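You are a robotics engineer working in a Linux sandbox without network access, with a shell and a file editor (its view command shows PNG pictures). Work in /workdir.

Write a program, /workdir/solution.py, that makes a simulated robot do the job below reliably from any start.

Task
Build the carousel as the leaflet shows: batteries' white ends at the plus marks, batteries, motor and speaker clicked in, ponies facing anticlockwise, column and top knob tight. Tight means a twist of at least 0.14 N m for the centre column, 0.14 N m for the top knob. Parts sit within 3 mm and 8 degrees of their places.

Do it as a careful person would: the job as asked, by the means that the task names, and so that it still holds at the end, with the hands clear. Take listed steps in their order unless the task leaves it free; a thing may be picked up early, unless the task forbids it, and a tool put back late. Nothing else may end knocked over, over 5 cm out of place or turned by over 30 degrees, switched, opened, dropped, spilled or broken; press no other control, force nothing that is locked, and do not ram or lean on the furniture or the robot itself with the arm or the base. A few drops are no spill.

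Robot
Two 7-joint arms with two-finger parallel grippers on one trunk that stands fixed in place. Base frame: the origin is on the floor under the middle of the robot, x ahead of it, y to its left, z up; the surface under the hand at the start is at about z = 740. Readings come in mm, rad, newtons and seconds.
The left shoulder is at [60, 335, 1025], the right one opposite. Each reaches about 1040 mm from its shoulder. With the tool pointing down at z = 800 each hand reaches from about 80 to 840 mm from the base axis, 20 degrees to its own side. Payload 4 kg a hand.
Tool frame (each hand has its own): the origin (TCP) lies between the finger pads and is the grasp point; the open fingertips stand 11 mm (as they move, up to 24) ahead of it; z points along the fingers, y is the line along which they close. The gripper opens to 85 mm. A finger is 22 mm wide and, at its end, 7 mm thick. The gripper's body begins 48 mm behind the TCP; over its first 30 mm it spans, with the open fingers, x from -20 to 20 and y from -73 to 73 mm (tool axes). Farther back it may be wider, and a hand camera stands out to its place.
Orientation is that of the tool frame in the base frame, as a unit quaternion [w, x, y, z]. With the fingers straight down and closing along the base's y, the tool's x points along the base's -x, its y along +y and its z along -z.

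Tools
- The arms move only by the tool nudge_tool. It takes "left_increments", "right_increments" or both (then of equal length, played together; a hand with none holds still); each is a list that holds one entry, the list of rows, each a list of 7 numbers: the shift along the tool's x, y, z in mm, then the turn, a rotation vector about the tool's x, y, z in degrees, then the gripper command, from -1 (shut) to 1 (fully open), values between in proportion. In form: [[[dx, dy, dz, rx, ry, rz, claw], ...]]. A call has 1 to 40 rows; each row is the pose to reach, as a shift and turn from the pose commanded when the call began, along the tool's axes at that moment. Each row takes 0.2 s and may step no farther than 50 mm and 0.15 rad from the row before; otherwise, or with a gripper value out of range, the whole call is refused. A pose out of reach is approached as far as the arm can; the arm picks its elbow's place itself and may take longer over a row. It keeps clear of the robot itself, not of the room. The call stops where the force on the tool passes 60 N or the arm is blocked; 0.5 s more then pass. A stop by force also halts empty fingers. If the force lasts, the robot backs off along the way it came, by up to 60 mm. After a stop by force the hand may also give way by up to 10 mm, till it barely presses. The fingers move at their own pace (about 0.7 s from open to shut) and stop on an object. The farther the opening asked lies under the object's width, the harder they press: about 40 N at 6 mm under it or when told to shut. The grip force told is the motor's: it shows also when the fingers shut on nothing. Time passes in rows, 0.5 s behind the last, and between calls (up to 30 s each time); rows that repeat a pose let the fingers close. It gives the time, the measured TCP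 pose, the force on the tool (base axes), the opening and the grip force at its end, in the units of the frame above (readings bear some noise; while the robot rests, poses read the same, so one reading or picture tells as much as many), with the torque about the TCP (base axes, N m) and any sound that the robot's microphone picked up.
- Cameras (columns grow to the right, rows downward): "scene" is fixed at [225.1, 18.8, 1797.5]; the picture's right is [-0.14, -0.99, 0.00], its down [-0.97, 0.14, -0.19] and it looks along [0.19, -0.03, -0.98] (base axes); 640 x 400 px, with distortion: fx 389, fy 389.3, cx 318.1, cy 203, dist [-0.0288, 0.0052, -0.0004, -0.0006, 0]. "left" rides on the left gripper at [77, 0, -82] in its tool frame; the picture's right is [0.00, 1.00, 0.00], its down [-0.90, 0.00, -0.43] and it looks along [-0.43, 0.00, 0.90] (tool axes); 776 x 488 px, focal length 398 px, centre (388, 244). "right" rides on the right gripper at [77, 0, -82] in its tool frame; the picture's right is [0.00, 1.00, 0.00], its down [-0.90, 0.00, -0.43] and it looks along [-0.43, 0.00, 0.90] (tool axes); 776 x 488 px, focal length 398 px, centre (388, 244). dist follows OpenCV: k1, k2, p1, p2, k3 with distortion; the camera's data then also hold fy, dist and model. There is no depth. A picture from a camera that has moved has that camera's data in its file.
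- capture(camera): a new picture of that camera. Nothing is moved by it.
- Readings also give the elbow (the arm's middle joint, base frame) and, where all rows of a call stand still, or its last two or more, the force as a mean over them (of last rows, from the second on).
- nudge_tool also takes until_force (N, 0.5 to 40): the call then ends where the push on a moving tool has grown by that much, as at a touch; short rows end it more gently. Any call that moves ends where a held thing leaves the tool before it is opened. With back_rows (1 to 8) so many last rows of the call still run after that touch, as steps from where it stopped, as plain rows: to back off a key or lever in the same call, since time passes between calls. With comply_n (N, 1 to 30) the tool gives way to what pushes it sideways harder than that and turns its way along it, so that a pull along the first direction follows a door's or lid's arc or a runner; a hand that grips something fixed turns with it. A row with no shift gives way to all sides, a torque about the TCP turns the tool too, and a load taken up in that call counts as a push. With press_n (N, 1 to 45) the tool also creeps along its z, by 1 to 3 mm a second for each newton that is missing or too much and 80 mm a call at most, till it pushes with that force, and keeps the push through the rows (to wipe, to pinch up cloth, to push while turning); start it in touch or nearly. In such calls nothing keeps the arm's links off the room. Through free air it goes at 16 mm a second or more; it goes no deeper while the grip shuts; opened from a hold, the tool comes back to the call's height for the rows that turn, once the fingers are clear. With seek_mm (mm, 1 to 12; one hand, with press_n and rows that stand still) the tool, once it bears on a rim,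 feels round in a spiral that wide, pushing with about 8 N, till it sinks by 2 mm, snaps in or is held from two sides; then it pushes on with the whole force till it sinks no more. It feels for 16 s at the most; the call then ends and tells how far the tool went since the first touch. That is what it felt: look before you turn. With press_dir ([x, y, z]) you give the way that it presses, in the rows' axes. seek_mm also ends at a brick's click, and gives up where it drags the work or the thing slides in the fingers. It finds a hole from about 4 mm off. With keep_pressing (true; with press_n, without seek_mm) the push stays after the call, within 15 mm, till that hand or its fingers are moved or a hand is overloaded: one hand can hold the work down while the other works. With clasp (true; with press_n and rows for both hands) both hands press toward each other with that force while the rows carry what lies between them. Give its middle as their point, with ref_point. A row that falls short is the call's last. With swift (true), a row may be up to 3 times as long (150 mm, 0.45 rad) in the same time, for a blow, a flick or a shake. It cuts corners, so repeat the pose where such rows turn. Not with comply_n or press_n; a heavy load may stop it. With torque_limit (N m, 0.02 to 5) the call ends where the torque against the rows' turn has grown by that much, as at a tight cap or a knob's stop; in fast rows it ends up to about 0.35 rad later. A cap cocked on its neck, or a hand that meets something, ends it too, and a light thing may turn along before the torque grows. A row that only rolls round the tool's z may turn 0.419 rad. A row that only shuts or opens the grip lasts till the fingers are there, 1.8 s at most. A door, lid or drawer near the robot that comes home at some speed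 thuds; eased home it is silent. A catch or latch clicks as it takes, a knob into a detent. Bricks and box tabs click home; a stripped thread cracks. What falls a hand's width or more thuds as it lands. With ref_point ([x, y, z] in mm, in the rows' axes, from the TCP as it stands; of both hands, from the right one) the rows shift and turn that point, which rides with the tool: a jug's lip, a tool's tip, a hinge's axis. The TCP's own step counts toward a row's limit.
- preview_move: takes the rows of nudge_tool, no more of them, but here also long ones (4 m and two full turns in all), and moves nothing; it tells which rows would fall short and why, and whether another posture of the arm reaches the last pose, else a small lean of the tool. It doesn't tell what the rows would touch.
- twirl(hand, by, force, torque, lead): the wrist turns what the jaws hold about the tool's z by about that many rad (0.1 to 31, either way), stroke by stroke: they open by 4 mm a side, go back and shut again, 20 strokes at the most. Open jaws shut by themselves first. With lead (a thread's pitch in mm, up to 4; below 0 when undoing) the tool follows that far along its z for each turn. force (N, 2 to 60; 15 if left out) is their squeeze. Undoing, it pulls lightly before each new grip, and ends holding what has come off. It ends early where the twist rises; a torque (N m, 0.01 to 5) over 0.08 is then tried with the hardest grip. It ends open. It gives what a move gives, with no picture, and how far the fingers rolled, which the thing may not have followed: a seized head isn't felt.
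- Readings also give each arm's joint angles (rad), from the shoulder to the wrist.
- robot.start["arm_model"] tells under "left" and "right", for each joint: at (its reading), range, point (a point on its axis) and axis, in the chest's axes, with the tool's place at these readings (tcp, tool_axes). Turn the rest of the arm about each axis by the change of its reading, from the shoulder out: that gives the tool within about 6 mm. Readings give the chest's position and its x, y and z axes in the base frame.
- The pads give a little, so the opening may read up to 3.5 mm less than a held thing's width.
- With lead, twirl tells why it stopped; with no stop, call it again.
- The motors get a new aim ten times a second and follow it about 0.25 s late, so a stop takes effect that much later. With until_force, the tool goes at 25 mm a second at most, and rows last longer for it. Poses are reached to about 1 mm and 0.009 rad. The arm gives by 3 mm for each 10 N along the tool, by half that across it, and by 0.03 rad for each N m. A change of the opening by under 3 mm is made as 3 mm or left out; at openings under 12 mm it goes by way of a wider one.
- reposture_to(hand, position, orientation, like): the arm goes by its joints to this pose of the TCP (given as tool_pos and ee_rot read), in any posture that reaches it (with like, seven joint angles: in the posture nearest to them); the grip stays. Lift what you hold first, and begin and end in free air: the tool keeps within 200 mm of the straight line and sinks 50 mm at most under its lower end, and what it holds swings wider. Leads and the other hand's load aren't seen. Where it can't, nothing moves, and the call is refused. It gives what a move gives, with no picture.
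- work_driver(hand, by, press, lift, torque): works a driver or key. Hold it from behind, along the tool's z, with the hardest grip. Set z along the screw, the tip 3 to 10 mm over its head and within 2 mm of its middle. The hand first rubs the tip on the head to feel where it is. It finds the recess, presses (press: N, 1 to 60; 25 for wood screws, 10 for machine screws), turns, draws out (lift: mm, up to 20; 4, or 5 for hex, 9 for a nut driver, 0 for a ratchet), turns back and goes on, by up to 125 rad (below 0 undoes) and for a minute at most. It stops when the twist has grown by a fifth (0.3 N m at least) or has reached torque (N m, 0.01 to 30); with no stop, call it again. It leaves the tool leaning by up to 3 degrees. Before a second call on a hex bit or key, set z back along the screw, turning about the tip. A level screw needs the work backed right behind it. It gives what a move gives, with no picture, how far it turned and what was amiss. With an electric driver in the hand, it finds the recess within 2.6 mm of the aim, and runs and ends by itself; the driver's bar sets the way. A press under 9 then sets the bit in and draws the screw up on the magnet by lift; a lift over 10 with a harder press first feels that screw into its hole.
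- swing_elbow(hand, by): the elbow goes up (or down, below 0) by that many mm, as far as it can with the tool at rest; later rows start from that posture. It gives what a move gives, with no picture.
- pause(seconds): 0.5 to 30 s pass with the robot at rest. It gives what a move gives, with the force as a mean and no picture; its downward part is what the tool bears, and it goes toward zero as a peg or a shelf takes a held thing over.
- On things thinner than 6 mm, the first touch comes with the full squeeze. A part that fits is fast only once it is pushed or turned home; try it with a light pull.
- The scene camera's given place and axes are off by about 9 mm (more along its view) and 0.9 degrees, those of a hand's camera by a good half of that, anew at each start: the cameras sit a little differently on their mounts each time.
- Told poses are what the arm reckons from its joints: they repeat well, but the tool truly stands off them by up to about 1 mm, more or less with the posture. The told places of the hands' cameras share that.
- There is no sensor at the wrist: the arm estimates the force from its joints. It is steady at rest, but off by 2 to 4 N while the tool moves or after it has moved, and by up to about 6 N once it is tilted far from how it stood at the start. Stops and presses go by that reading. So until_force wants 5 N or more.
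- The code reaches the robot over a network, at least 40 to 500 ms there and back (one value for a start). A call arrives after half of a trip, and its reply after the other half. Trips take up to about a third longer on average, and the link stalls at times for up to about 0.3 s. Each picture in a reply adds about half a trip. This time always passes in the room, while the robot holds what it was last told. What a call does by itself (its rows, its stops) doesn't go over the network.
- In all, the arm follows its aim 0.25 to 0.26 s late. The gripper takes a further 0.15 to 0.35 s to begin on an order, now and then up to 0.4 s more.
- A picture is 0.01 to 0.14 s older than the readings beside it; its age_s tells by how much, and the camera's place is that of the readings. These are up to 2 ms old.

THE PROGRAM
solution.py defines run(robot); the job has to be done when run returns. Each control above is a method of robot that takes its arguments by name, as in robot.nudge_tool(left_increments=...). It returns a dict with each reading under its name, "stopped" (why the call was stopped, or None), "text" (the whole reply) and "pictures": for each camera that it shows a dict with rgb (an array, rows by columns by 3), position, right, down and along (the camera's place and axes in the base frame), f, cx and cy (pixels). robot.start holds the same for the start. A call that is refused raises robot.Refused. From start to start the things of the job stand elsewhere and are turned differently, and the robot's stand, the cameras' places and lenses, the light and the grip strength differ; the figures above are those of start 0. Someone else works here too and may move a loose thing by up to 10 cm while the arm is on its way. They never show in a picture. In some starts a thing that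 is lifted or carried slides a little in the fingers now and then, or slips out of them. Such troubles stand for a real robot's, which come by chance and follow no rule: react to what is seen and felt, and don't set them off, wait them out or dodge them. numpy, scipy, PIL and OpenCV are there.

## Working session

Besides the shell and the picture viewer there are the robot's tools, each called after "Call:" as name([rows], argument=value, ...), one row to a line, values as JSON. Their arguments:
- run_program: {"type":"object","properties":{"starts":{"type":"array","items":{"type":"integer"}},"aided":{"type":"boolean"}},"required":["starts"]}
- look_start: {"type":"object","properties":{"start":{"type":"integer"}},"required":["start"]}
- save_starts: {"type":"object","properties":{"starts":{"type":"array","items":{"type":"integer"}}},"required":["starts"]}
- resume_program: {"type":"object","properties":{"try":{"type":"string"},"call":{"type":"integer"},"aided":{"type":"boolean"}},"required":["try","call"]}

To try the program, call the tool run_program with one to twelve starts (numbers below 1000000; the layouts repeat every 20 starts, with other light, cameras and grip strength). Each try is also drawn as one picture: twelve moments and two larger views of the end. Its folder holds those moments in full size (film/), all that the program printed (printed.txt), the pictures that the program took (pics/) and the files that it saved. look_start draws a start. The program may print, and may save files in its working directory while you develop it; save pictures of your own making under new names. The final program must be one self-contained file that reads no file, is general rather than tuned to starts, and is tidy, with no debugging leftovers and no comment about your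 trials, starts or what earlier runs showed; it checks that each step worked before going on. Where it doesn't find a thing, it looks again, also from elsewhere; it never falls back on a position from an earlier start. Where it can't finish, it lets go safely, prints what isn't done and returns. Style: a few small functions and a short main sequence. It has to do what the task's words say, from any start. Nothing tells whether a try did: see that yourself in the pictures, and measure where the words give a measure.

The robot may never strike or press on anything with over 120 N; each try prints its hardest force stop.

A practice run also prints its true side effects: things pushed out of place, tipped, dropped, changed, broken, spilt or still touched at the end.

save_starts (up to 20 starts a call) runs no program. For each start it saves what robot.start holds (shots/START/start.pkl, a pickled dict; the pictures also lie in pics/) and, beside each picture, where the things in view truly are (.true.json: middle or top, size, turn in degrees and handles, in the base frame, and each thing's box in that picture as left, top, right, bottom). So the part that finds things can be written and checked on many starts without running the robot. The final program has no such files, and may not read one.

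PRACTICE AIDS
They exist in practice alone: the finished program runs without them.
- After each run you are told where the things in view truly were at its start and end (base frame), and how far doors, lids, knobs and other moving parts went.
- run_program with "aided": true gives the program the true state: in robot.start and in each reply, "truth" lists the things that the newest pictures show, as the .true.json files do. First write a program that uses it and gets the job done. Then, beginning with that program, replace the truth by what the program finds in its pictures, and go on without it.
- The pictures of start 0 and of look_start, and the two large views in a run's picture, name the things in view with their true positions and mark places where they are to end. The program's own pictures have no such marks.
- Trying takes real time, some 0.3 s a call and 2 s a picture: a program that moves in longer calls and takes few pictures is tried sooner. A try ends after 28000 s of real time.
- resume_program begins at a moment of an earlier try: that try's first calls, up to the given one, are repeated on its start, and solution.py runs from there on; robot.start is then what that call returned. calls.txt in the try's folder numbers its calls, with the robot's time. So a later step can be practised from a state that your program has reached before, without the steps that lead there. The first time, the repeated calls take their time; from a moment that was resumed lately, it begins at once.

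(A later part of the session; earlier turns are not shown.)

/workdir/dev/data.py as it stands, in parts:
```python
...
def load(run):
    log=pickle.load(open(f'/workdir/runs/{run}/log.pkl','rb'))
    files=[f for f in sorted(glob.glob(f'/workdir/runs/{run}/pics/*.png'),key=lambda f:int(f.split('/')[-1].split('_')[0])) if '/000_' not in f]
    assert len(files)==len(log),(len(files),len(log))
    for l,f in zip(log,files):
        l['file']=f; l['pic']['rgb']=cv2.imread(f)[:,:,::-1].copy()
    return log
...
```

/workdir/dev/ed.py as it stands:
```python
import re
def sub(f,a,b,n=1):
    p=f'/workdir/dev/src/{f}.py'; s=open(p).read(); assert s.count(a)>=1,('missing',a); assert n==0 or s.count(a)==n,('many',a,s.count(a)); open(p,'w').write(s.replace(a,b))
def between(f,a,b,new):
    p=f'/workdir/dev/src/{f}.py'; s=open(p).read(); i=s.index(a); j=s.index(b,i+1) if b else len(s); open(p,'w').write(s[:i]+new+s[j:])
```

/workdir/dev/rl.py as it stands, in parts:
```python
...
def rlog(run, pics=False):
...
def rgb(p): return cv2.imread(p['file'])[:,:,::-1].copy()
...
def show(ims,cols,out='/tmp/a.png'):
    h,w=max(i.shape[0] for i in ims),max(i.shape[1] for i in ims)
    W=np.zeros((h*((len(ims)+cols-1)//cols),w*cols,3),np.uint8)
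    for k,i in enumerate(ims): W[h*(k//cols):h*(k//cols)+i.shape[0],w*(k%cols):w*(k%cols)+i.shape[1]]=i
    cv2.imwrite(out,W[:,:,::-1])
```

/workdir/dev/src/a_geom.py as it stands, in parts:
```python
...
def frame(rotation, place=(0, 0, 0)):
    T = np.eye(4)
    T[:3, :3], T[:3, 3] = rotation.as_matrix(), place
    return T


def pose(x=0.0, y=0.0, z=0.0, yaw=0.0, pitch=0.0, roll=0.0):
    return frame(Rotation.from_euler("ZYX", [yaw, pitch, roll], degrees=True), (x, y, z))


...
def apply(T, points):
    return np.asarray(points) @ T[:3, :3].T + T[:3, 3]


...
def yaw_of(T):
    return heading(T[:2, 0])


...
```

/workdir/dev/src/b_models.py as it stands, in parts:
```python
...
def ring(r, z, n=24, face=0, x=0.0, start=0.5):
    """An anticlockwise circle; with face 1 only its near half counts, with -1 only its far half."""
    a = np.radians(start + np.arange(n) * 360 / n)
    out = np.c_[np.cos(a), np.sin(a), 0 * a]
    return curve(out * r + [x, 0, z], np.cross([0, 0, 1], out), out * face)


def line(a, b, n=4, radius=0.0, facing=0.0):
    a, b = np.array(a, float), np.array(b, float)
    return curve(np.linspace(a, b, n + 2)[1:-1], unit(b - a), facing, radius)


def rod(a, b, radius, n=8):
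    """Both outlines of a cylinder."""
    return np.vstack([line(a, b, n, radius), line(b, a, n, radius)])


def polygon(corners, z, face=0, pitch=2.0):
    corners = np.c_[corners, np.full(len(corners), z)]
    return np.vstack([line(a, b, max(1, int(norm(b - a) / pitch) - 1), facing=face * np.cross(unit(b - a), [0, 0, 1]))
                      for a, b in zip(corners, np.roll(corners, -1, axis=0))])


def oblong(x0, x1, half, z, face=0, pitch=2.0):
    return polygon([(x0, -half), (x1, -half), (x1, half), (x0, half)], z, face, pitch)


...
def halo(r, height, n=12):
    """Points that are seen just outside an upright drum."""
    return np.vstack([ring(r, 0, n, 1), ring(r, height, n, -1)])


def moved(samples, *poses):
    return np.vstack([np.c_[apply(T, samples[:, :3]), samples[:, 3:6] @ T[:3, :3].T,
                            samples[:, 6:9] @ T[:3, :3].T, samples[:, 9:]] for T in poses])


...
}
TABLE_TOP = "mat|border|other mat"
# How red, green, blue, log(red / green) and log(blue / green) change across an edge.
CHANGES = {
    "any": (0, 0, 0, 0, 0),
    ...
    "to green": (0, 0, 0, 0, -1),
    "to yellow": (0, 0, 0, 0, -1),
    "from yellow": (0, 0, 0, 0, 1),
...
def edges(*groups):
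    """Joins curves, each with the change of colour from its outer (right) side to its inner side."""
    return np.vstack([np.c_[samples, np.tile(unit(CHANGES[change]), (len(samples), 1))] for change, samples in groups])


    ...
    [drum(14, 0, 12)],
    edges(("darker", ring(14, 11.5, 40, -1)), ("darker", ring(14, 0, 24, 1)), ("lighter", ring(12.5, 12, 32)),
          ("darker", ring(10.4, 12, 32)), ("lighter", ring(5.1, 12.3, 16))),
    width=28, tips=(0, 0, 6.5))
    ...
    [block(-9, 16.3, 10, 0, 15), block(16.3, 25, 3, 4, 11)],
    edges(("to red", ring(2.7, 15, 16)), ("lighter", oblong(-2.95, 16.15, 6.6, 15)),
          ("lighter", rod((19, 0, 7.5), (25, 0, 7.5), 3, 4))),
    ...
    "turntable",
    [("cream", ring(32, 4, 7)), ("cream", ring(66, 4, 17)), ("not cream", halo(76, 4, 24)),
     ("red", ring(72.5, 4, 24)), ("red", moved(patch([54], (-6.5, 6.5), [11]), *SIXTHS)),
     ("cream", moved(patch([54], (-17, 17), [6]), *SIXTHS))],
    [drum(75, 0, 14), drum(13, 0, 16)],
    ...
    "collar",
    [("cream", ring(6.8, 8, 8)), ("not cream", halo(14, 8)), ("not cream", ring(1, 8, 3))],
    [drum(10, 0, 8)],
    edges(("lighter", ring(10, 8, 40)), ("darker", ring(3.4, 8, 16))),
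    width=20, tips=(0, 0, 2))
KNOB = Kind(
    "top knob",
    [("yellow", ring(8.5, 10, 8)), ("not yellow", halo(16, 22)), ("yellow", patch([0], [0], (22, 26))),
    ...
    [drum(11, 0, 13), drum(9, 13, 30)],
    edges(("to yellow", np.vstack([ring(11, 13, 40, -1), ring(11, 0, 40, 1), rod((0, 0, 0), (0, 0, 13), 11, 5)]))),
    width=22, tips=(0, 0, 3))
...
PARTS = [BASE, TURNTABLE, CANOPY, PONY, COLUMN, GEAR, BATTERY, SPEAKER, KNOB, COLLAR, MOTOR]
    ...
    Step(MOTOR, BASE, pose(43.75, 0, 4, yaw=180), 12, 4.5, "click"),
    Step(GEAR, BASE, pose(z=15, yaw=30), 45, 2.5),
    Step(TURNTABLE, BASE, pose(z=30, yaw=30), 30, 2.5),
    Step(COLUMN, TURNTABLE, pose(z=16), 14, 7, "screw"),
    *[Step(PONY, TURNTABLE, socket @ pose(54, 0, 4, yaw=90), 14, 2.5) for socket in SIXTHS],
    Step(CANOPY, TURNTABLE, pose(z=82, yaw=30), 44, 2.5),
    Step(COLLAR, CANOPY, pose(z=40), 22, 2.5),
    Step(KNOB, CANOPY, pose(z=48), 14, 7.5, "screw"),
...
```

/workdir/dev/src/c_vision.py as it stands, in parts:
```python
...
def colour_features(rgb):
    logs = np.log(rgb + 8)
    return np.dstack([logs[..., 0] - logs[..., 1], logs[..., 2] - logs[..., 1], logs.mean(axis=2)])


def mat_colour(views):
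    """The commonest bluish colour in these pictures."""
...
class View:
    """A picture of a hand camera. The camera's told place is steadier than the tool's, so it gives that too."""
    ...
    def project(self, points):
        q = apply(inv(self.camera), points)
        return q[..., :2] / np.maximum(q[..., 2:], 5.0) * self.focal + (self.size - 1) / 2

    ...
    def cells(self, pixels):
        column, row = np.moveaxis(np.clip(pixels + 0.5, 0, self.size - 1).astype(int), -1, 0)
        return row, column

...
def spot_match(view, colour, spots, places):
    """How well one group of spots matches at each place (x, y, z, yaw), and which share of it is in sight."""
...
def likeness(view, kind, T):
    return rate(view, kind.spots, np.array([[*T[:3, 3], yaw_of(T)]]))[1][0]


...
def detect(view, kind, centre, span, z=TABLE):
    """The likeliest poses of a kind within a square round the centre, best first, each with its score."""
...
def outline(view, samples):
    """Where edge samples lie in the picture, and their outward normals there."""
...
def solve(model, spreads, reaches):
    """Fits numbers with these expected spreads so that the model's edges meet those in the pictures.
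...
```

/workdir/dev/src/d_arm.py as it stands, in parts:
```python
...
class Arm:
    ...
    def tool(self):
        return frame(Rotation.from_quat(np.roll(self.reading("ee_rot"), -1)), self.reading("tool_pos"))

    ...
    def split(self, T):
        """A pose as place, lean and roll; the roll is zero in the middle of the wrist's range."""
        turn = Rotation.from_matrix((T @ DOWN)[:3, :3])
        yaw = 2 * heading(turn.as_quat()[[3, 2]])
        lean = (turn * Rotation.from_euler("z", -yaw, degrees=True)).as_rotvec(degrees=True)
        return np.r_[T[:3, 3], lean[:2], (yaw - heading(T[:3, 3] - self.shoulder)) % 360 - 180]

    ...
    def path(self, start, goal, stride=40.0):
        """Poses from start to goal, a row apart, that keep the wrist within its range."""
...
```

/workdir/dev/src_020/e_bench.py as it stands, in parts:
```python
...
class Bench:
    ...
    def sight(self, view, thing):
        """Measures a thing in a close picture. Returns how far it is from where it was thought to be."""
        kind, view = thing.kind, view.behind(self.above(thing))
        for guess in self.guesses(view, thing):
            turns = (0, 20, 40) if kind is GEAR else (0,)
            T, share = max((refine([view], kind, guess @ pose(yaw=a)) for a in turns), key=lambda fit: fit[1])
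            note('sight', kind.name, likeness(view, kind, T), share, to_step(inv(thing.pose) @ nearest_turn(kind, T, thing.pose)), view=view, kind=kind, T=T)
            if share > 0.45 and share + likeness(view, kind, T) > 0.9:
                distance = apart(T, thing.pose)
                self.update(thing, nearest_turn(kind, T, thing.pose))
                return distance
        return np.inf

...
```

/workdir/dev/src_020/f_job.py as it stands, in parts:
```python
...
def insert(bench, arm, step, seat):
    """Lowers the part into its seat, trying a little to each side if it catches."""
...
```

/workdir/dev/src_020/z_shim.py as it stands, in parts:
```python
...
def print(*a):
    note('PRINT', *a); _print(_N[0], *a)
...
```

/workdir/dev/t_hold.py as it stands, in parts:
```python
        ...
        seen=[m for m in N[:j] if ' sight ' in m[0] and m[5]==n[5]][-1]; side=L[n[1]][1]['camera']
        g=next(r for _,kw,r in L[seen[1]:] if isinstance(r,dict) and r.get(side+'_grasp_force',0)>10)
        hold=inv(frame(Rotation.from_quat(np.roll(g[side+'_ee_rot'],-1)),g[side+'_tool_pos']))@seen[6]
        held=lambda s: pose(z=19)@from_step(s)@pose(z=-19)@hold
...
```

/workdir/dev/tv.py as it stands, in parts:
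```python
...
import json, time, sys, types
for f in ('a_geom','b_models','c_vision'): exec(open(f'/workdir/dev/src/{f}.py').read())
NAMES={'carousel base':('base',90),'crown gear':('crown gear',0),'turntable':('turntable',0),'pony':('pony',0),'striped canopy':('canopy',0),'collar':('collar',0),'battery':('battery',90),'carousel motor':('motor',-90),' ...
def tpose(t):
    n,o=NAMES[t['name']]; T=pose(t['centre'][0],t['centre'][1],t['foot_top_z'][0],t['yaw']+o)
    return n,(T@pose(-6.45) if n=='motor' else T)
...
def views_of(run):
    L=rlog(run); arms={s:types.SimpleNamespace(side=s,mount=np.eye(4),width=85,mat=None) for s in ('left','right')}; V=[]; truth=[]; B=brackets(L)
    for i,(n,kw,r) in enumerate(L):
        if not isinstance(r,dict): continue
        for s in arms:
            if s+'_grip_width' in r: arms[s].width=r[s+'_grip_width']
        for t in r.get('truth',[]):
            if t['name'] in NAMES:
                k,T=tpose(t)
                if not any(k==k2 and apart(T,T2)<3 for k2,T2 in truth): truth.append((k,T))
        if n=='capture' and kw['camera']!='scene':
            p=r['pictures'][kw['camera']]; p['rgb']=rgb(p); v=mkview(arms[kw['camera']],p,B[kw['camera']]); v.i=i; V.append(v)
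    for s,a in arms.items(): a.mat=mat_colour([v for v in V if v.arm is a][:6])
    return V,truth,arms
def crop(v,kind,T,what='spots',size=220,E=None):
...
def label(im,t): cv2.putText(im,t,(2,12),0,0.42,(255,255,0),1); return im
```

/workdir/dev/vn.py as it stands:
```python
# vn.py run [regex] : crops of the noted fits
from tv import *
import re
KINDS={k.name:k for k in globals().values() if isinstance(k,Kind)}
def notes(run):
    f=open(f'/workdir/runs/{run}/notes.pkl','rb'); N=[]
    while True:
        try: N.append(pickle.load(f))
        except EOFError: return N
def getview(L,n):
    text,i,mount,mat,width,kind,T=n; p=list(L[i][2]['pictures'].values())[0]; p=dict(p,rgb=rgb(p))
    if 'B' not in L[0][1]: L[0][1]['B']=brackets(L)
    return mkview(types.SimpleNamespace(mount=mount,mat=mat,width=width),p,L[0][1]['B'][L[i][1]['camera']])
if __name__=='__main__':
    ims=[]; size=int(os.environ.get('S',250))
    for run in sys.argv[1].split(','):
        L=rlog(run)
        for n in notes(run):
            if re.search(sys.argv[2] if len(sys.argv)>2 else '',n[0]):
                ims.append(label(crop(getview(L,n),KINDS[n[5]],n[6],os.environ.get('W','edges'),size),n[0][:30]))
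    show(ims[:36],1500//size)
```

View /tmp/a.png

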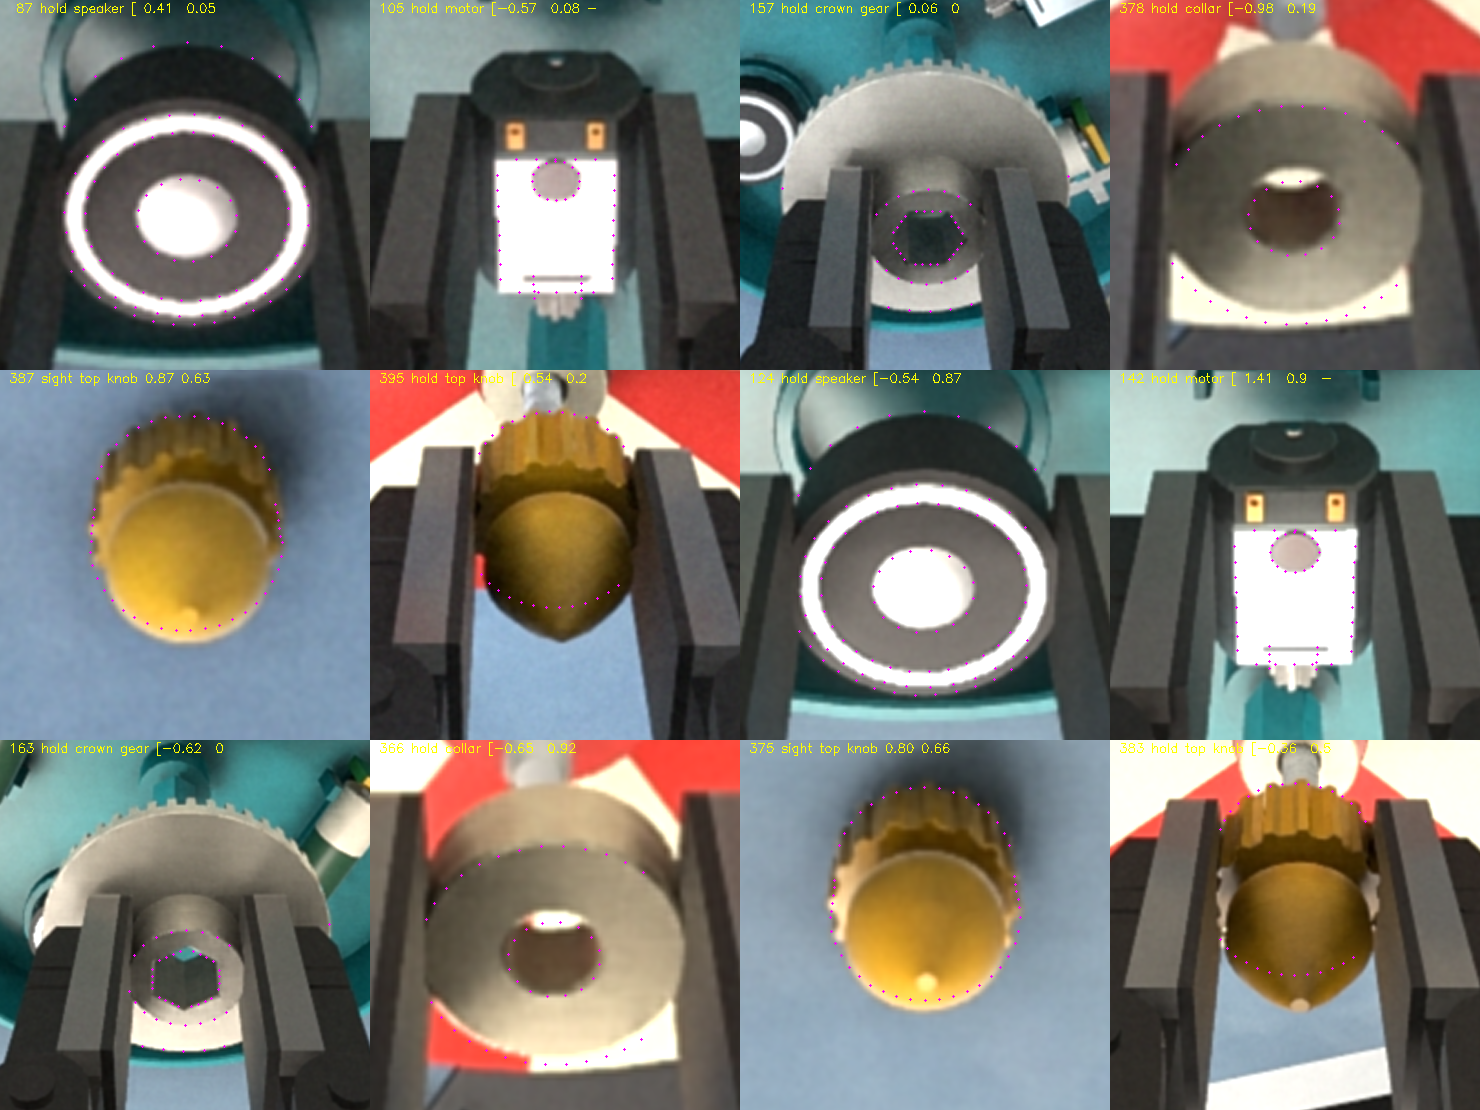

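```bash
cd /workdir/dev; cat > mfit.py <<'E'
# joint fit of model numbers over all noted views of a kind (z held at its known value)
from vn import *
def collect(name,runs='020_*,016_*'):
    out=[]; kind=KINDS[name]
    for run in sorted(sum([glob.glob('/workdir/runs/'+g) for g in runs.split(',')],[])):
        run=run.split('/')[-1]; L=rlog(run); N=notes(run)
        for j,n in enumerate(N):
            if n[5]!=name: continue
            v=getview(L,n); T=n[6]
            if ' hold ' in n[0]:
                seen=[m for m in N[:j] if ' sight ' in m[0] and m[5]==n[5]][-1]; side=L[n[1]][1]['camera']
                g=next(r for _,kw,r in L[seen[1]:] if isinstance(r,dict) and r.get(side+'_grasp_force',0)>10)
                T=v.tool@inv(frame(Rotation.from_quat(np.roll(g[side+'_ee_rot'],-1)),g[side+'_tool_pos']))@seen[6]
            out.append((n[0].split()[1],v,T))
    return out
def mfit(name,E,p0,sp,show_=True):
    D=collect(name); kind=KINDS[name]; k=len(p0)
    def model(x): 
        e=E(*(np.array(p0)+x[:k])); return [(v,moved(e,T@pose(x[k+3*i],x[k+3*i+1],yaw=x[k+3*i+2]))) for i,(w,v,T) in enumerate(D)]
    x,share=solve(model,list(sp)+[3,3,3*(kind.period>0)]*len(D),(6,4,3,2,1.5))
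    print(name,len(D),np.array(p0)+x[:k],share); kind.edges=E(*(np.array(p0)+x[:k]))
    return [label(crop(v,kind,T@pose(x[k+3*i],x[k+3*i+1],yaw=x[k+3*i+2]),'edges',250),w) for i,(w,v,T) in enumerate(D)][-6:]
def ball(r,z,n=24,face=0):
    b=ring(0,z,n,face); b[:,9]=r; return b
if __name__=='__main__':
    ims=mfit('top knob',lambda r,rb,zb,zt,r2:edges(("to yellow",np.vstack([ring(r,0,40,1),rod((0,0,0),(0,0,13),r2,5),ball(rb,zb,24,-1),ball(1,zt,12,-1)]))),[11,9,20,29,11],[1,1,2,2,1])
    ims+=mfit('collar',lambda r,r0,h:edges(("any",np.vstack([ring(r,8,40),ring(r0,0,40,1),ring(h,8,16)]))),[10,10,3.4],[1,1,1])
    ims+=mfit('motor',lambda r,x0,x1,h,x,z:edges(("to red",ring(r,15,16)),("lighter",oblong(x0,x1,h,15)),("lighter",rod((19,0,7.5),(25,0,7.5),3,4)),("darker",line((x,6,z),(x,-6,z),6,facing=(-1,0,0)))),[2.7,-2.95,16.15,6.6,-8.75,0],[1,1,1,1,2,0])
    ims+=mfit('speaker',lambda a,b,c,d,e,z1,z2:edges(("darker",ring(a,11.5,40,-1)),("darker",ring(b,0,24,1)),("lighter",ring(c,z1,32)),("darker",ring(d,z1,32)),("lighter",ring(e,z2,16))),[14,14,12.5,10.4,5.1,12,12.3],[0,1,1,1,1,1,1])
    show(ims,6)
E
python mfit.py
```

```text
top knob 11 [10.85  9.39 16.29 29.16 11.1 ] 0.7578640703014837
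collar 13 [9.89 9.86 3.54] 0.8843145406844743
motor 20 [ 2.77 -2.86 16.18  6.8  -8.07  0.  ] 0.8728980441084514
speaker 25 [14.   13.84 12.47 10.58  5.1  11.87 11.43] 0.8971682663622041
```

View /tmp/a.png

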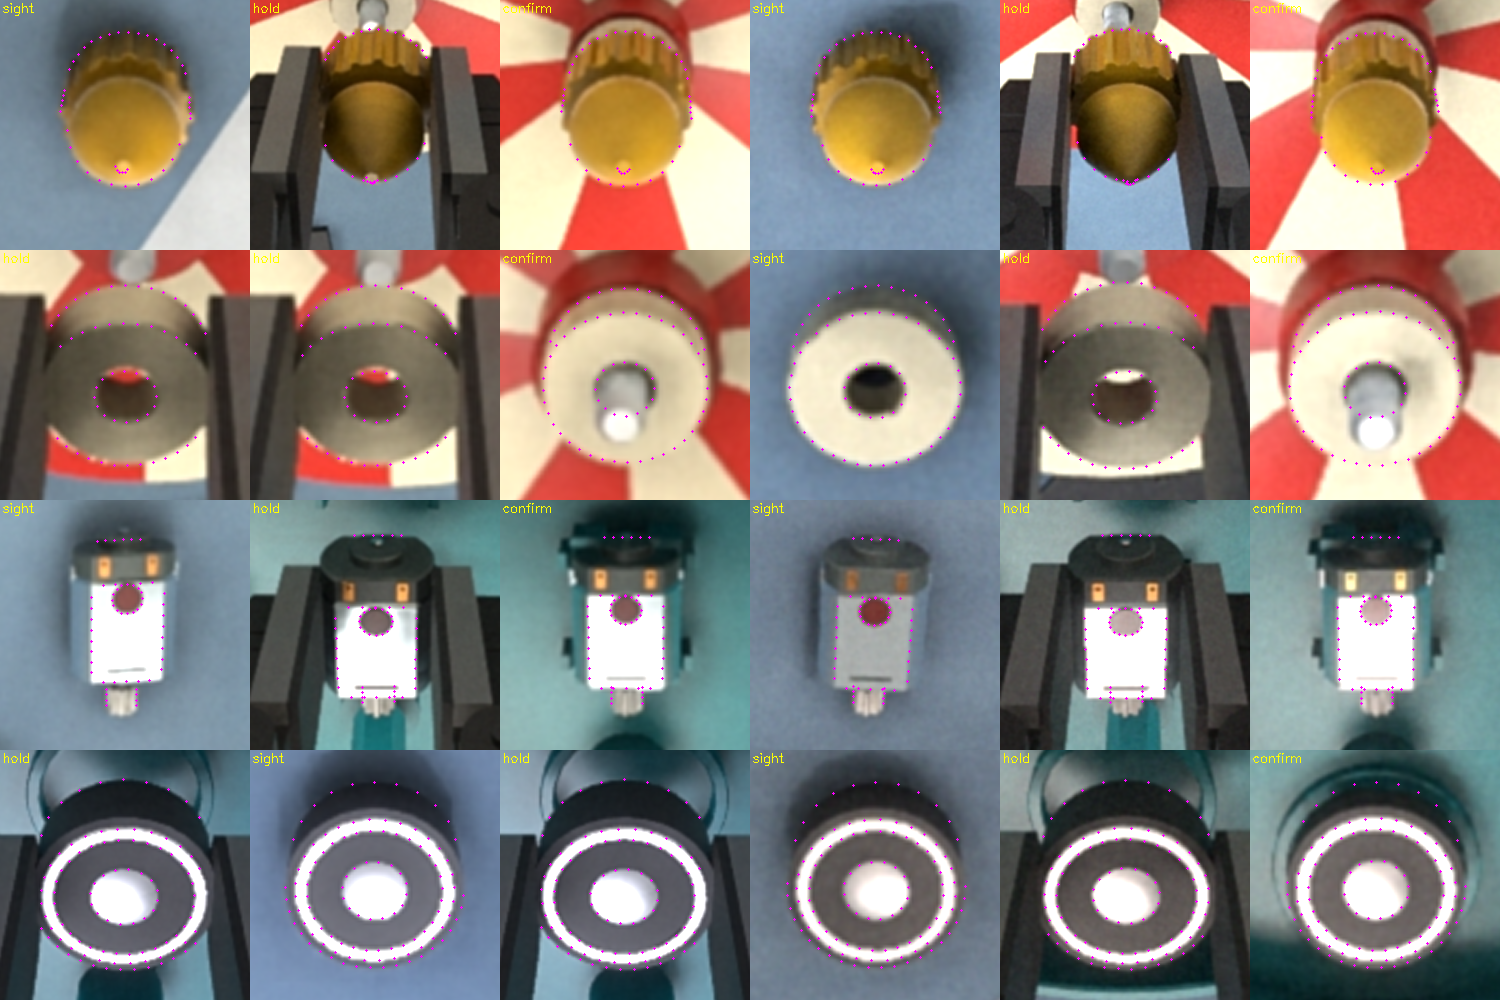

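```bash
cd /workdir/dev; cat > /tmp/e.py <<'E'
import sys; sys.path.insert(0,'/workdir/dev')
from ed import *
sub('a_geom','''def polygon(''','''def ball(radius, z, n):
    """The far half of a sphere's outline."""
    return np.c_[ring(0, z, n, -1)[:, :9], np.full(n, radius)]


def polygon(''')
sub('b_models','np.vstack([ring(11, 13, 40, -1), ring(11, 0, 40, 1), rod((0, 0, 0), (0, 0, 13), 11, 5)]))),','np.vstack([ring(10.9, 0, 40, 1), rod((0, 0, 0), (0, 0, 13), 11.1, 5)])),\n          ("to yellow", np.vstack([ball(9.4, 16.3, 24), ball(1, 29.2, 8)]))),')
sub('b_models','edges(("lighter", ring(10, 8, 40)), ("darker", ring(3.4, 8, 16))),','edges(("any", np.vstack([ring(9.9, 8, 40), ring(9.9, 0, 40, 1), ring(3.5, 8, 16)]))),')
sub('b_models','ring(2.7, 15, 16)), ("lighter", oblong(-2.95, 16.15, 6.6, 15))','ring(2.75, 15, 16)), ("lighter", oblong(-2.9, 16.2, 6.8, 15))')
sub('b_models','''("darker", ring(14, 0, 24, 1)), ("lighter", ring(12.5, 12, 32)),
          ("darker", ring(10.4, 12, 32)), ("lighter", ring(5.1, 12.3, 16))),''','''("darker", ring(13.85, 0, 24, 1)), ("lighter", ring(12.5, 11.9, 32)),
          ("darker", ring(10.6, 11.9, 32)), ("lighter", ring(5.1, 11.4, 16))),''')
sub('b_models','''[("cream", ring(32, 4, 7)), ("cream", ring(66, 4, 17))''','''[(CREAM, ring(32, 4, 7)), (CREAM, ring(66, 4, 17))''')
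sub('b_models','("cream", moved(','(CREAM, moved(',2)
sub('b_models','[("cream", ring(6.8, 8, 8)), ("not cream", halo(14, 8)), ("not cream", ring(1, 8, 3))]','[(CREAM, ring(6.8, 8, 8)), ("not cream", halo(14, 8)), ("not " + CREAM, ring(1, 8, 3))]')
sub('b_models','TABLE_TOP = "mat|border|other mat"\n','TABLE_TOP = "mat|border|other mat"\nCREAM = "cream|glare"\n')
sub('b_models','45, 2.5)','45, 6)'); sub('b_models','30, 2.5)','30, 6)'); sub('b_models','14, 2.5)','14, 5)'); sub('b_models','44, 2.5)','44, 5)'); sub('b_models','22, 2.5)','22, 5)')
sub('e_bench','if share > 0.45 and share + likeness(view, kind, T) > 0.9:','if share > 0.45 and (kind.radius > 40 or share + likeness(view, kind, T) > 0.9):')
E
python /tmp/e.py;  python t_hold.py '020_*,016_*' '(3,0.7,3,1,6,8)'; python t_hold.py '020_*,016_*' '(3,0.7,0.8,1,3,6)'; python t_det.py "['020_start6','020_start5','020_start7',20,21,22,23,24,25,26,27,28,29]" turntable collar canopy gear pony
```

```text
battery median [ 0.45  0.22 -0.16 -0.01 -0.18  0.01] sd [0.35 0.74 0.7  0.03 0.31 0.57] share [0.63 0.71]
speaker median [-0.43  0.37  0.91 -0.02 -1.79  0.  ] sd [0.15 0.66 0.38 0.11 0.11 0.  ] share [0.65 0.75]
motor median [ 1.86  0.   -2.54 -0.04  1.56 -0.29] sd [0.35 0.19 0.25 0.08 0.41 0.67] share [0.79 0.81]
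crown gear median [ 0.43  0.07 -0.9   0.04  0.07  0.22] sd [0.57 0.65 0.68 0.3  0.31 1.7 ] share [0.54 0.63]
turntable median [-0.21 -0.02  0.32 -0.15  0.02 -0.02] sd [0.34 0.39 0.19 0.08 0.07 0.08] share [0.78 0.84]
centre column median [ 0.43  0.08 -0.85  0.01  0.11  0.  ] sd [0.42 0.17 0.16 0.4  0.17 0.  ] share [0.66 0.72]
pony median [ 0.8   0.2  -0.46  0.19 -0.73  0.8 ] sd [0.54 0.31 0.51 0.2  0.56 0.59] share [0.78 0.86]
canopy median [-0.06 -0.08  0.45 -0.04 -0.12 -0.03] sd [0.13 0.8  0.35 0.12 0.07 0.08] share [0.89 0.9 ]
collar median [-0.84  0.93  0.08  0.06  1.41  0.  ] sd [0.2  0.35 0.05 0.07 1.93 0.  ] share [0.47 0.59]
top knob median [ 2.27 -0.15 -4.58 -0.01 -1.55  0.  ] sd [0.36 0.4  0.74 0.12 1.57 0.  ] share [0.32 0.36]
battery median [ 0.3   0.22 -0.06 -0.01 -0.28 -0.03] sd [0.46 0.66 0.28 0.02 0.24 0.31] share [0.58 0.7 ]
speaker median [-0.21  0.38  0.5  -0.03 -1.45  0.  ] sd [0.13 0.66 0.17 0.11 0.22 0.  ] share [0.66 0.75]
motor median [ 0.28 -0.   -0.4  -0.03  0.09 -0.25] sd [0.73 0.16 0.02 0.09 0.26 0.79] share [0.71 0.79]
crown gear median [-0.01  0.06 -0.23  0.08 -0.11  0.72] sd [0.15 0.7  0.05 0.25 0.07 1.42] share [0.56 0.58]
turntable median [-0.21 -0.02  0.32 -0.15  0.02 -0.02] sd [0.35 0.39 0.19 0.08 0.07 0.08] share [0.78 0.84]
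centre column median [ 0.16  0.07 -0.56  0.01  0.21  0.  ] sd [0.31 0.19 0.09 0.41 0.12 0.  ] share [0.65 0.72]
pony median [ 0.61  0.18 -0.11  0.21 -0.63  0.8 ] sd [0.31 0.34 0.13 0.2  0.47 0.58] share [0.78 0.85]
canopy median [-0.06 -0.08  0.44 -0.04 -0.12 -0.03] sd [0.13 0.8  0.35 0.11 0.07 0.08] share [0.89 0.89]
collar median [-0.82  1.    0.05  0.01  1.11  0.  ] sd [0.13 0.21 0.05 0.07 0.99 0.  ] share [0.47 0.58]
top knob median [-0.11 -0.08 -0.01  0.02 -0.06  0.  ] sd [0.03 0.53 0.03 0.04 0.01 0.  ] share [0.27 0.34]
missed 020_start7 turntable [554.  89.]
missed 020_start7 turntable [551.  90.]
missed 020_start7 canopy [554.  91.]
missed 020_start7 pony [600.  61.]
missed 020_start7 pony [596.  58.]
missed 020_start7 pony [603. 112.]
missed 020_start7 pony [559. 143.]
missed 020_start7 pony [509. 124.]
missed 020_start7 pony [501.  68.]
missed 020_start7 pony [545.  37.]
missed 020_start7 crown gear [ 434. -151.]
missed 020_start7 crown gear [553.  90.]
missed 020_start7 collar [552.  91.]
turntable t15 true [0.   0.   0.45 0.91] false [0.45 0.45 0.42] groups [0.94 0.95 1.   0.97 0.98 0.97] yawerr [0.83 0.84]
canopy t13 true [0.   0.96 0.98 0.98] false [0.77 0.38 0.37] groups [0.99 1.   0.99 0.99 0.99] yawerr [29.89 29.98]
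pony t11 true [0 0 0 0] false [0.46 0.41 0.39] groups [0.98 0.75 0.98 0.93 0.95 0.95] yawerr [ 8.12 10.24]
crown gear t20 true [0.   0.   0.87 0.92] false [0.88 0.59 0.5 ] groups [0.93 0.99 0.97 0.99] yawerr [23.9  25.66]
collar t12 true [0.   0.98 0.98 0.98] false [0.73 0.73 0.68] groups [0.99 1.   0.98] yawerr [0 0]Traceback (most recent call last):
  File "/tmp/e.py", line 3, in <module>
    sub('a_geom','''def polygon(''','''def ball(radius, z, n):
    ~~~^^^^^^^^^^^^^^^^^^^^^^^^^^^^^^^^^^^^^^^^^^^^^^^^^^^^^^^
        """The far half of a sphere's outline."""
        ^^^^^^^^^^^^^^^^^^^^^^^^^^^^^^^^^^^^^^^^^
    ...<2 lines>...
    
    
    def polygon(''')
    ^^^^^^^^^^^^^^^^
  File "/workdir/dev/ed.py", line 3, in sub
    p=f'/workdir/dev/src/{f}.py'; s=open(p).read(); assert s.count(a)>=1,('missing',a); assert n==0 or s.count(a)==n,('many',a,s.count(a)); open(p,'w').write(s.replace(a,b))
                                                           ^^^^^^^^^^^^^
AssertionError: ('missing', 'def polygon(')
```

View /tmp/a.png

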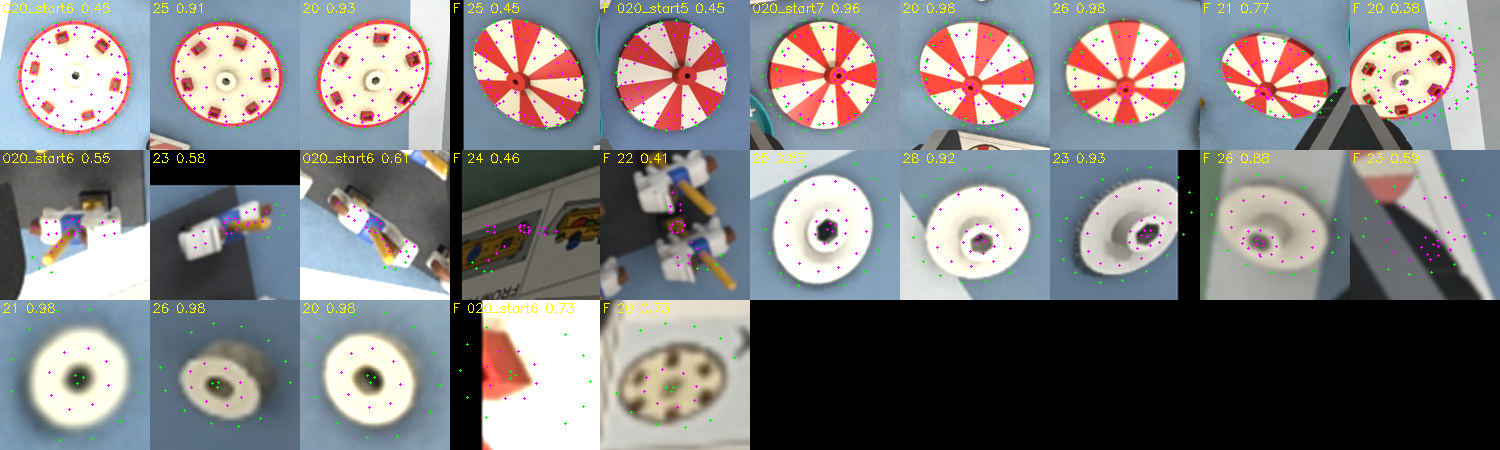

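```bash
cd /workdir/dev; grep -n "def polygon" src/*; sed -i "s/^sub('a_geom','''def polygon/sub('b_models','''def polygon/" /tmp/e.py; python /tmp/e.py; sed -i "s/for t in r.get('truth',\[\]):/for t in r.get('truth',[]) if i<40 else []:/" tv.py; python t_hold.py '020_*,016_*' '(3,0.7,3,1,6,8)' | grep "speaker\|motor\|collar\|knob"; python t_hold.py '020_*,016_*' '(3,0.7,1.2,1,4,6)' | grep "speaker\|motor\|collar\|knob"; python t_det.py "['020_start6','020_start5','020_start7',20,21,22,23,24,25,26,27,28,29]" turntable collar canopy
```

```text
src/b_models.py:27:def polygon(corners, z, face=0, pitch=2.0):
speaker median [-0.11  0.36  0.17 -0.04 -0.27  0.  ] sd [0.12 0.63 0.29 0.16 0.15 0.  ] share [0.81 0.83]
motor median [ 0.29 -0.01 -0.53 -0.04  0.27 -0.25] sd [0.27 0.19 0.37 0.11 0.55 0.78] share [0.8  0.83]
collar median [-0.78  0.72  0.93  0.06  0.99  0.  ] sd [0.05 0.5  0.18 0.05 0.05 0.  ] share [0.78 0.79]
top knob median [ 0.51 -0.04 -0.84  0.03 -3.22  0.  ] sd [1.01 0.42 1.83 0.16 4.66 0.  ] share [0.58 0.64]
speaker median [-0.08  0.35  0.15 -0.03 -0.26  0.  ] sd [0.1  0.63 0.26 0.16 0.17 0.  ] share [0.81 0.83]
motor median [ 0.05 -0.01 -0.28 -0.03  0.21 -0.25] sd [0.36 0.19 0.16 0.1  0.31 0.74] share [0.8  0.84]
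collar median [-0.67  0.7   0.57  0.08  1.36  0.  ] sd [0.23 0.54 0.12 0.01 0.62 0.  ] share [0.77 0.79]
top knob median [ 0.12 -0.05  0.11  0.05 -0.49  0.  ] sd [0.05 0.47 0.03 0.2  0.54 0.  ] share [0.6  0.63]
turntable t22 true [0.91 0.93 0.94 0.97] false [0.45 0.45 0.45] groups [0.99 0.98 1.   0.97 0.98 1.  ] yawerr [0.83 0.84]
canopy t16 true [0.98 0.98 0.98 0.98] false [0.77 0.38 0.37] groups [0.99 1.   0.99 0.99 0.99] yawerr [29.95 29.98]
collar t19 true [0.98 0.98 0.98 0.98] false [0.87 0.84 0.82] groups [0.99 1.   0.98] yawerr [0 0]
```

Call:
save_starts(starts=[100,101,102,103,104,105,106,107,108,109,110,111,112,113,114,115,116,117,118,119])

```text
shots/100: start.pkl, pics/000_scene.true.json, pics/000_right.true.json, pics/000_left.true.json
shots/101: start.pkl, pics/000_scene.true.json, pics/000_right.true.json, pics/000_left.true.json
shots/102: start.pkl, pics/000_scene.true.json, pics/000_right.true.json, pics/000_left.true.json
shots/103: start.pkl, pics/000_scene.true.json, pics/000_right.true.json, pics/000_left.true.json
shots/104: start.pkl, pics/000_scene.true.json, pics/000_right.true.json, pics/000_left.true.json
shots/105: start.pkl, pics/000_scene.true.json, pics/000_right.true.json, pics/000_left.true.json
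shots/106: start.pkl, pics/000_scene.true.json, pics/000_right.true.json, pics/000_left.true.json
shots/107: start.pkl, pics/000_scene.true.json, pics/000_right.true.json, pics/000_left.true.json
shots/108: start.pkl, pics/000_scene.true.json, pics/000_right.true.json, pics/000_left.true.json
shots/109: start.pkl, pics/000_scene.true.json, pics/000_right.true.json, pics/000_left.true.json
shots/110: start.pkl, pics/000_scene.true.json, pics/000_right.true.json, pics/000_left.true.json
shots/111: start.pkl, pics/000_scene.true.json, pics/000_right.true.json, pics/000_left.true.json
shots/112: start.pkl, pics/000_scene.true.json, pics/000_right.true.json, pics/000_left.true.json
shots/113: start.pkl, pics/000_scene.true.json, pics/000_right.true.json, pics/000_left.true.json
shots/114: start.pkl, pics/000_scene.true.json, pics/000_right.true.json, pics/000_left.true.json
shots/115: start.pkl, pics/000_scene.true.json, pics/000_right.true.json, pics/000_left.true.json
shots/116: start.pkl, pics/000_scene.true.json, pics/000_right.true.json, pics/000_left.true.json
shots/117: start.pkl, pics/000_scene.true.json, pics/000_right.true.json, pics/000_left.true.json
shots/118: start.pkl, pics/000_scene.true.json, pics/000_right.true.json, pics/000_left.true.json
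shots/119: start.pkl, pics/000_scene.true.json, pics/000_right.true.json, pics/000_left.true.json
```

Call:
save_starts(starts=[120,121,122,123,124,125,126,127,128,129,130,131,132,133,134,135,136,137,138,139])

```text
shots/120: start.pkl, pics/000_scene.true.json, pics/000_right.true.json, pics/000_left.true.json
shots/121: start.pkl, pics/000_scene.true.json, pics/000_right.true.json, pics/000_left.true.json
shots/122: start.pkl, pics/000_scene.true.json, pics/000_right.true.json, pics/000_left.true.json
shots/123: start.pkl, pics/000_scene.true.json, pics/000_right.true.json, pics/000_left.true.json
shots/124: start.pkl, pics/000_scene.true.json, pics/000_right.true.json, pics/000_left.true.json
shots/125: start.pkl, pics/000_scene.true.json, pics/000_right.true.json, pics/000_left.true.json
shots/126: start.pkl, pics/000_scene.true.json, pics/000_right.true.json, pics/000_left.true.json
shots/127: start.pkl, pics/000_scene.true.json, pics/000_right.true.json, pics/000_left.true.json
shots/128: start.pkl, pics/000_scene.true.json, pics/000_right.true.json, pics/000_left.true.json
shots/129: start.pkl, pics/000_scene.true.json, pics/000_right.true.json, pics/000_left.true.json
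shots/130: start.pkl, pics/000_scene.true.json, pics/000_right.true.json, pics/000_left.true.json
shots/131: start.pkl, pics/000_scene.true.json, pics/000_right.true.json, pics/000_left.true.json
shots/132: start.pkl, pics/000_scene.true.json, pics/000_right.true.json, pics/000_left.true.json
shots/133: start.pkl, pics/000_scene.true.json, pics/000_right.true.json, pics/000_left.true.json
shots/134: start.pkl, pics/000_scene.true.json, pics/000_right.true.json, pics/000_left.true.json
shots/135: start.pkl, pics/000_scene.true.json, pics/000_right.true.json, pics/000_left.true.json
shots/136: start.pkl, pics/000_scene.true.json, pics/000_right.true.json, pics/000_left.true.json
shots/137: start.pkl, pics/000_scene.true.json, pics/000_right.true.json, pics/000_left.true.json
shots/138: start.pkl, pics/000_scene.true.json, pics/000_right.true.json, pics/000_left.true.json
shots/139: start.pkl, pics/000_scene.true.json, pics/000_right.true.json, pics/000_left.true.json
```

Call:
save_starts(starts=[140,141,142,143,144,145,146,147,148,149,150,151,152,153,154,155,156,157,158,159])

```text
shots/140: start.pkl, pics/000_scene.true.json, pics/000_right.true.json, pics/000_left.true.json
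shots/141: start.pkl, pics/000_scene.true.json, pics/000_right.true.json, pics/000_left.true.json
shots/142: start.pkl, pics/000_scene.true.json, pics/000_right.true.json, pics/000_left.true.json
shots/143: start.pkl, pics/000_scene.true.json, pics/000_right.true.json, pics/000_left.true.json
shots/144: start.pkl, pics/000_scene.true.json, pics/000_right.true.json, pics/000_left.true.json
shots/145: start.pkl, pics/000_scene.true.json, pics/000_right.true.json, pics/000_left.true.json
shots/146: start.pkl, pics/000_scene.true.json, pics/000_right.true.json, pics/000_left.true.json
shots/147: start.pkl, pics/000_scene.true.json, pics/000_right.true.json, pics/000_left.true.json
shots/148: start.pkl, pics/000_scene.true.json, pics/000_right.true.json, pics/000_left.true.json
shots/149: start.pkl, pics/000_scene.true.json, pics/000_right.true.json, pics/000_left.true.json
shots/150: start.pkl, pics/000_scene.true.json, pics/000_right.true.json, pics/000_left.true.json
shots/151: start.pkl, pics/000_scene.true.json, pics/000_right.true.json, pics/000_left.true.json
shots/152: start.pkl, pics/000_scene.true.json, pics/000_right.true.json, pics/000_left.true.json
shots/153: start.pkl, pics/000_scene.true.json, pics/000_right.true.json, pics/000_left.true.json
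shots/154: start.pkl, pics/000_scene.true.json, pics/000_right.true.json, pics/000_left.true.json
shots/155: start.pkl, pics/000_scene.true.json, pics/000_right.true.json, pics/000_left.true.json
shots/156: start.pkl, pics/000_scene.true.json, pics/000_right.true.json, pics/000_left.true.json
shots/157: start.pkl, pics/000_scene.true.json, pics/000_right.true.json, pics/000_left.true.json
shots/158: start.pkl, pics/000_scene.true.json, pics/000_right.true.json, pics/000_left.true.json
shots/159: start.pkl, pics/000_scene.true.json, pics/000_right.true.json, pics/000_left.true.json
```

```bash
cd /workdir/dev; cat > t_shots.py <<'E'
from tv import *
S={k.name:[] for k in PARTS}; K={k.name:k for k in PARTS}; mats=[]
for d in sorted(glob.glob('/workdir/shots/*'),key=lambda d:int(d.split('/')[-1])):
    st=pickle.load(open(d+'/start.pkl','rb')); s=d.split('/')[-1]
    for side in ('left','right'):
        arm=types.SimpleNamespace(mount=np.eye(4),width=85,mat=None,brackets=[],tool=frame(Rotation.from_quat(np.roll(st[side+'_ee_rot'],-1)),st[side+'_tool_pos']))
        v=View(arm,st['pictures'][side]); tr=json.load(open(f'{d}/pics/000_{side}.true.json')); tr=tr if isinstance(tr,list) else tr['things']
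        f=colour_features(v.rgb[::6,::6]).reshape(-1,3)
        with np.errstate(all='ignore'): arm.mat=mat_colour([v]) if (norm(f[:,:2]-(-.17,.12),axis=1)<.14).sum()>50 else None
        if arm.mat is None: print('no mat',s,side); continue
        frac=(norm(f[:,:2]-arm.mat[:2],axis=1)<.05).mean()
        if frac<0.1: continue
        mats.append(arm.mat)
        for t in tr:
            if t['name'] not in NAMES: continue
            n,T=tpose(t); k=K[n]
            if v.clear[v.cells(v.project(apply(T,np.vstack(k.solids))))].mean()<(0.999 if k.radius<40 else 0.7): continue
            h=detect(v,k,T[:2,3],14,T[2,3]); sc,T=h[0] if h else (0,T)
            pl=np.array([[*T[:3,3],yaw_of(T)]]); g=np.array([spot_match(v,c,g,pl)[0][0] for c,g in k.spots])
            S[n].append((np.exp(np.log(g).sum()/len(g)**.5),label(crop(v,k,T,size=140),f'{s}{side[0]} {sc:.2f}'),g))
print(np.percentile(mats,[0,5,50,95,100],axis=0)); ims=[]
for n,R in S.items():
    R.sort(key=lambda r:r[0]); print(n,len(R),np.array([r[0] for r in R[:5]]),np.median([r[0] for r in R]).round(2) if R else '',[r[2] for r in R[:2]]); ims+=([r[1] for r in R]+[np.zeros((140,140,3),np.uint8)]*5)[:5]
show(ims,10)
E
python t_shots.py 2>&1 | grep -v Warn | cut -c1-220
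```

```text
[[-0.27  0.04  4.44]
 [-0.22  0.07  4.63]
 [-0.17  0.11  4.81]
 [-0.12  0.17  5.02]
 [-0.07  0.21  5.31]]
base 144 [0.3  0.35 0.36 0.42 0.42] 0.77 [array([0.98, 0.76, 0.91, 0.23, 0.44]), array([0.98, 0.54, 0.62, 0.58, 0.49])]
turntable 88 [0.38 0.53 0.6  0.63 0.65] 0.87 [array([0.99, 0.41, 1.  , 0.35, 0.68, 0.99]), array([0.99, 0.68, 1.  , 0.32, 0.97, 1.  ])]
canopy 106 [0.44 0.72 0.77 0.78 0.78] 0.97 [array([0.99, 0.7 , 0.85, 0.48, 0.55]), array([0.99, 1.  , 0.99, 0.76, 0.64])]
pony 297 [0.2  0.24 0.25 0.26 0.29] 0.7 [array([0.67, 0.54, 0.98, 0.26, 0.98, 0.21]), array([0.8 , 0.6 , 0.98, 0.25, 0.99, 0.27])]
centre column 59 [0.68 0.76 0.76 0.79 0.86] 0.91 [array([0.52, 0.85, 0.99, 0.97, 0.98]), array([0.71, 0.87, 0.9 , 0.97, 0.99])]
crown gear 64 [0.07 0.55 0.63 0.66 0.69] 0.85 [array([0.54, 0.05, 0.97, 0.22]), array([0.3 , 1.  , 1.  , 0.99])]
battery 136 [0.2  0.29 0.29 0.29 0.31] 0.83 [array([0.41, 0.19, 0.99, 0.42, 0.87, 0.67, 0.99, 0.6 ]), array([0.75, 0.33, 0.99, 0.5 , 0.5 , 0.5 , 0.98, 0.96])]
speaker 102 [0.3  0.89 0.89 0.92 0.92] 0.97 [array([0.33, 0.95, 0.3 , 0.91]), array([0.98, 0.9 , 0.92, 0.98])]
top knob 0 []  []
collar 87 [0.77 0.8  0.88 0.89 0.9 ] 0.97 [array([0.65, 1.  , 0.98]), array([0.75, 0.98, 0.93])]
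motor 72 [0.02 0.55 0.61 0.63 0.65] 0.77 [array([0.02, 0.98, 0.99, 0.49, 0.06, 0.03, 0.96]), array([0.52, 0.95, 0.95, 0.88, 0.54, 0.97, 0.98])]
```

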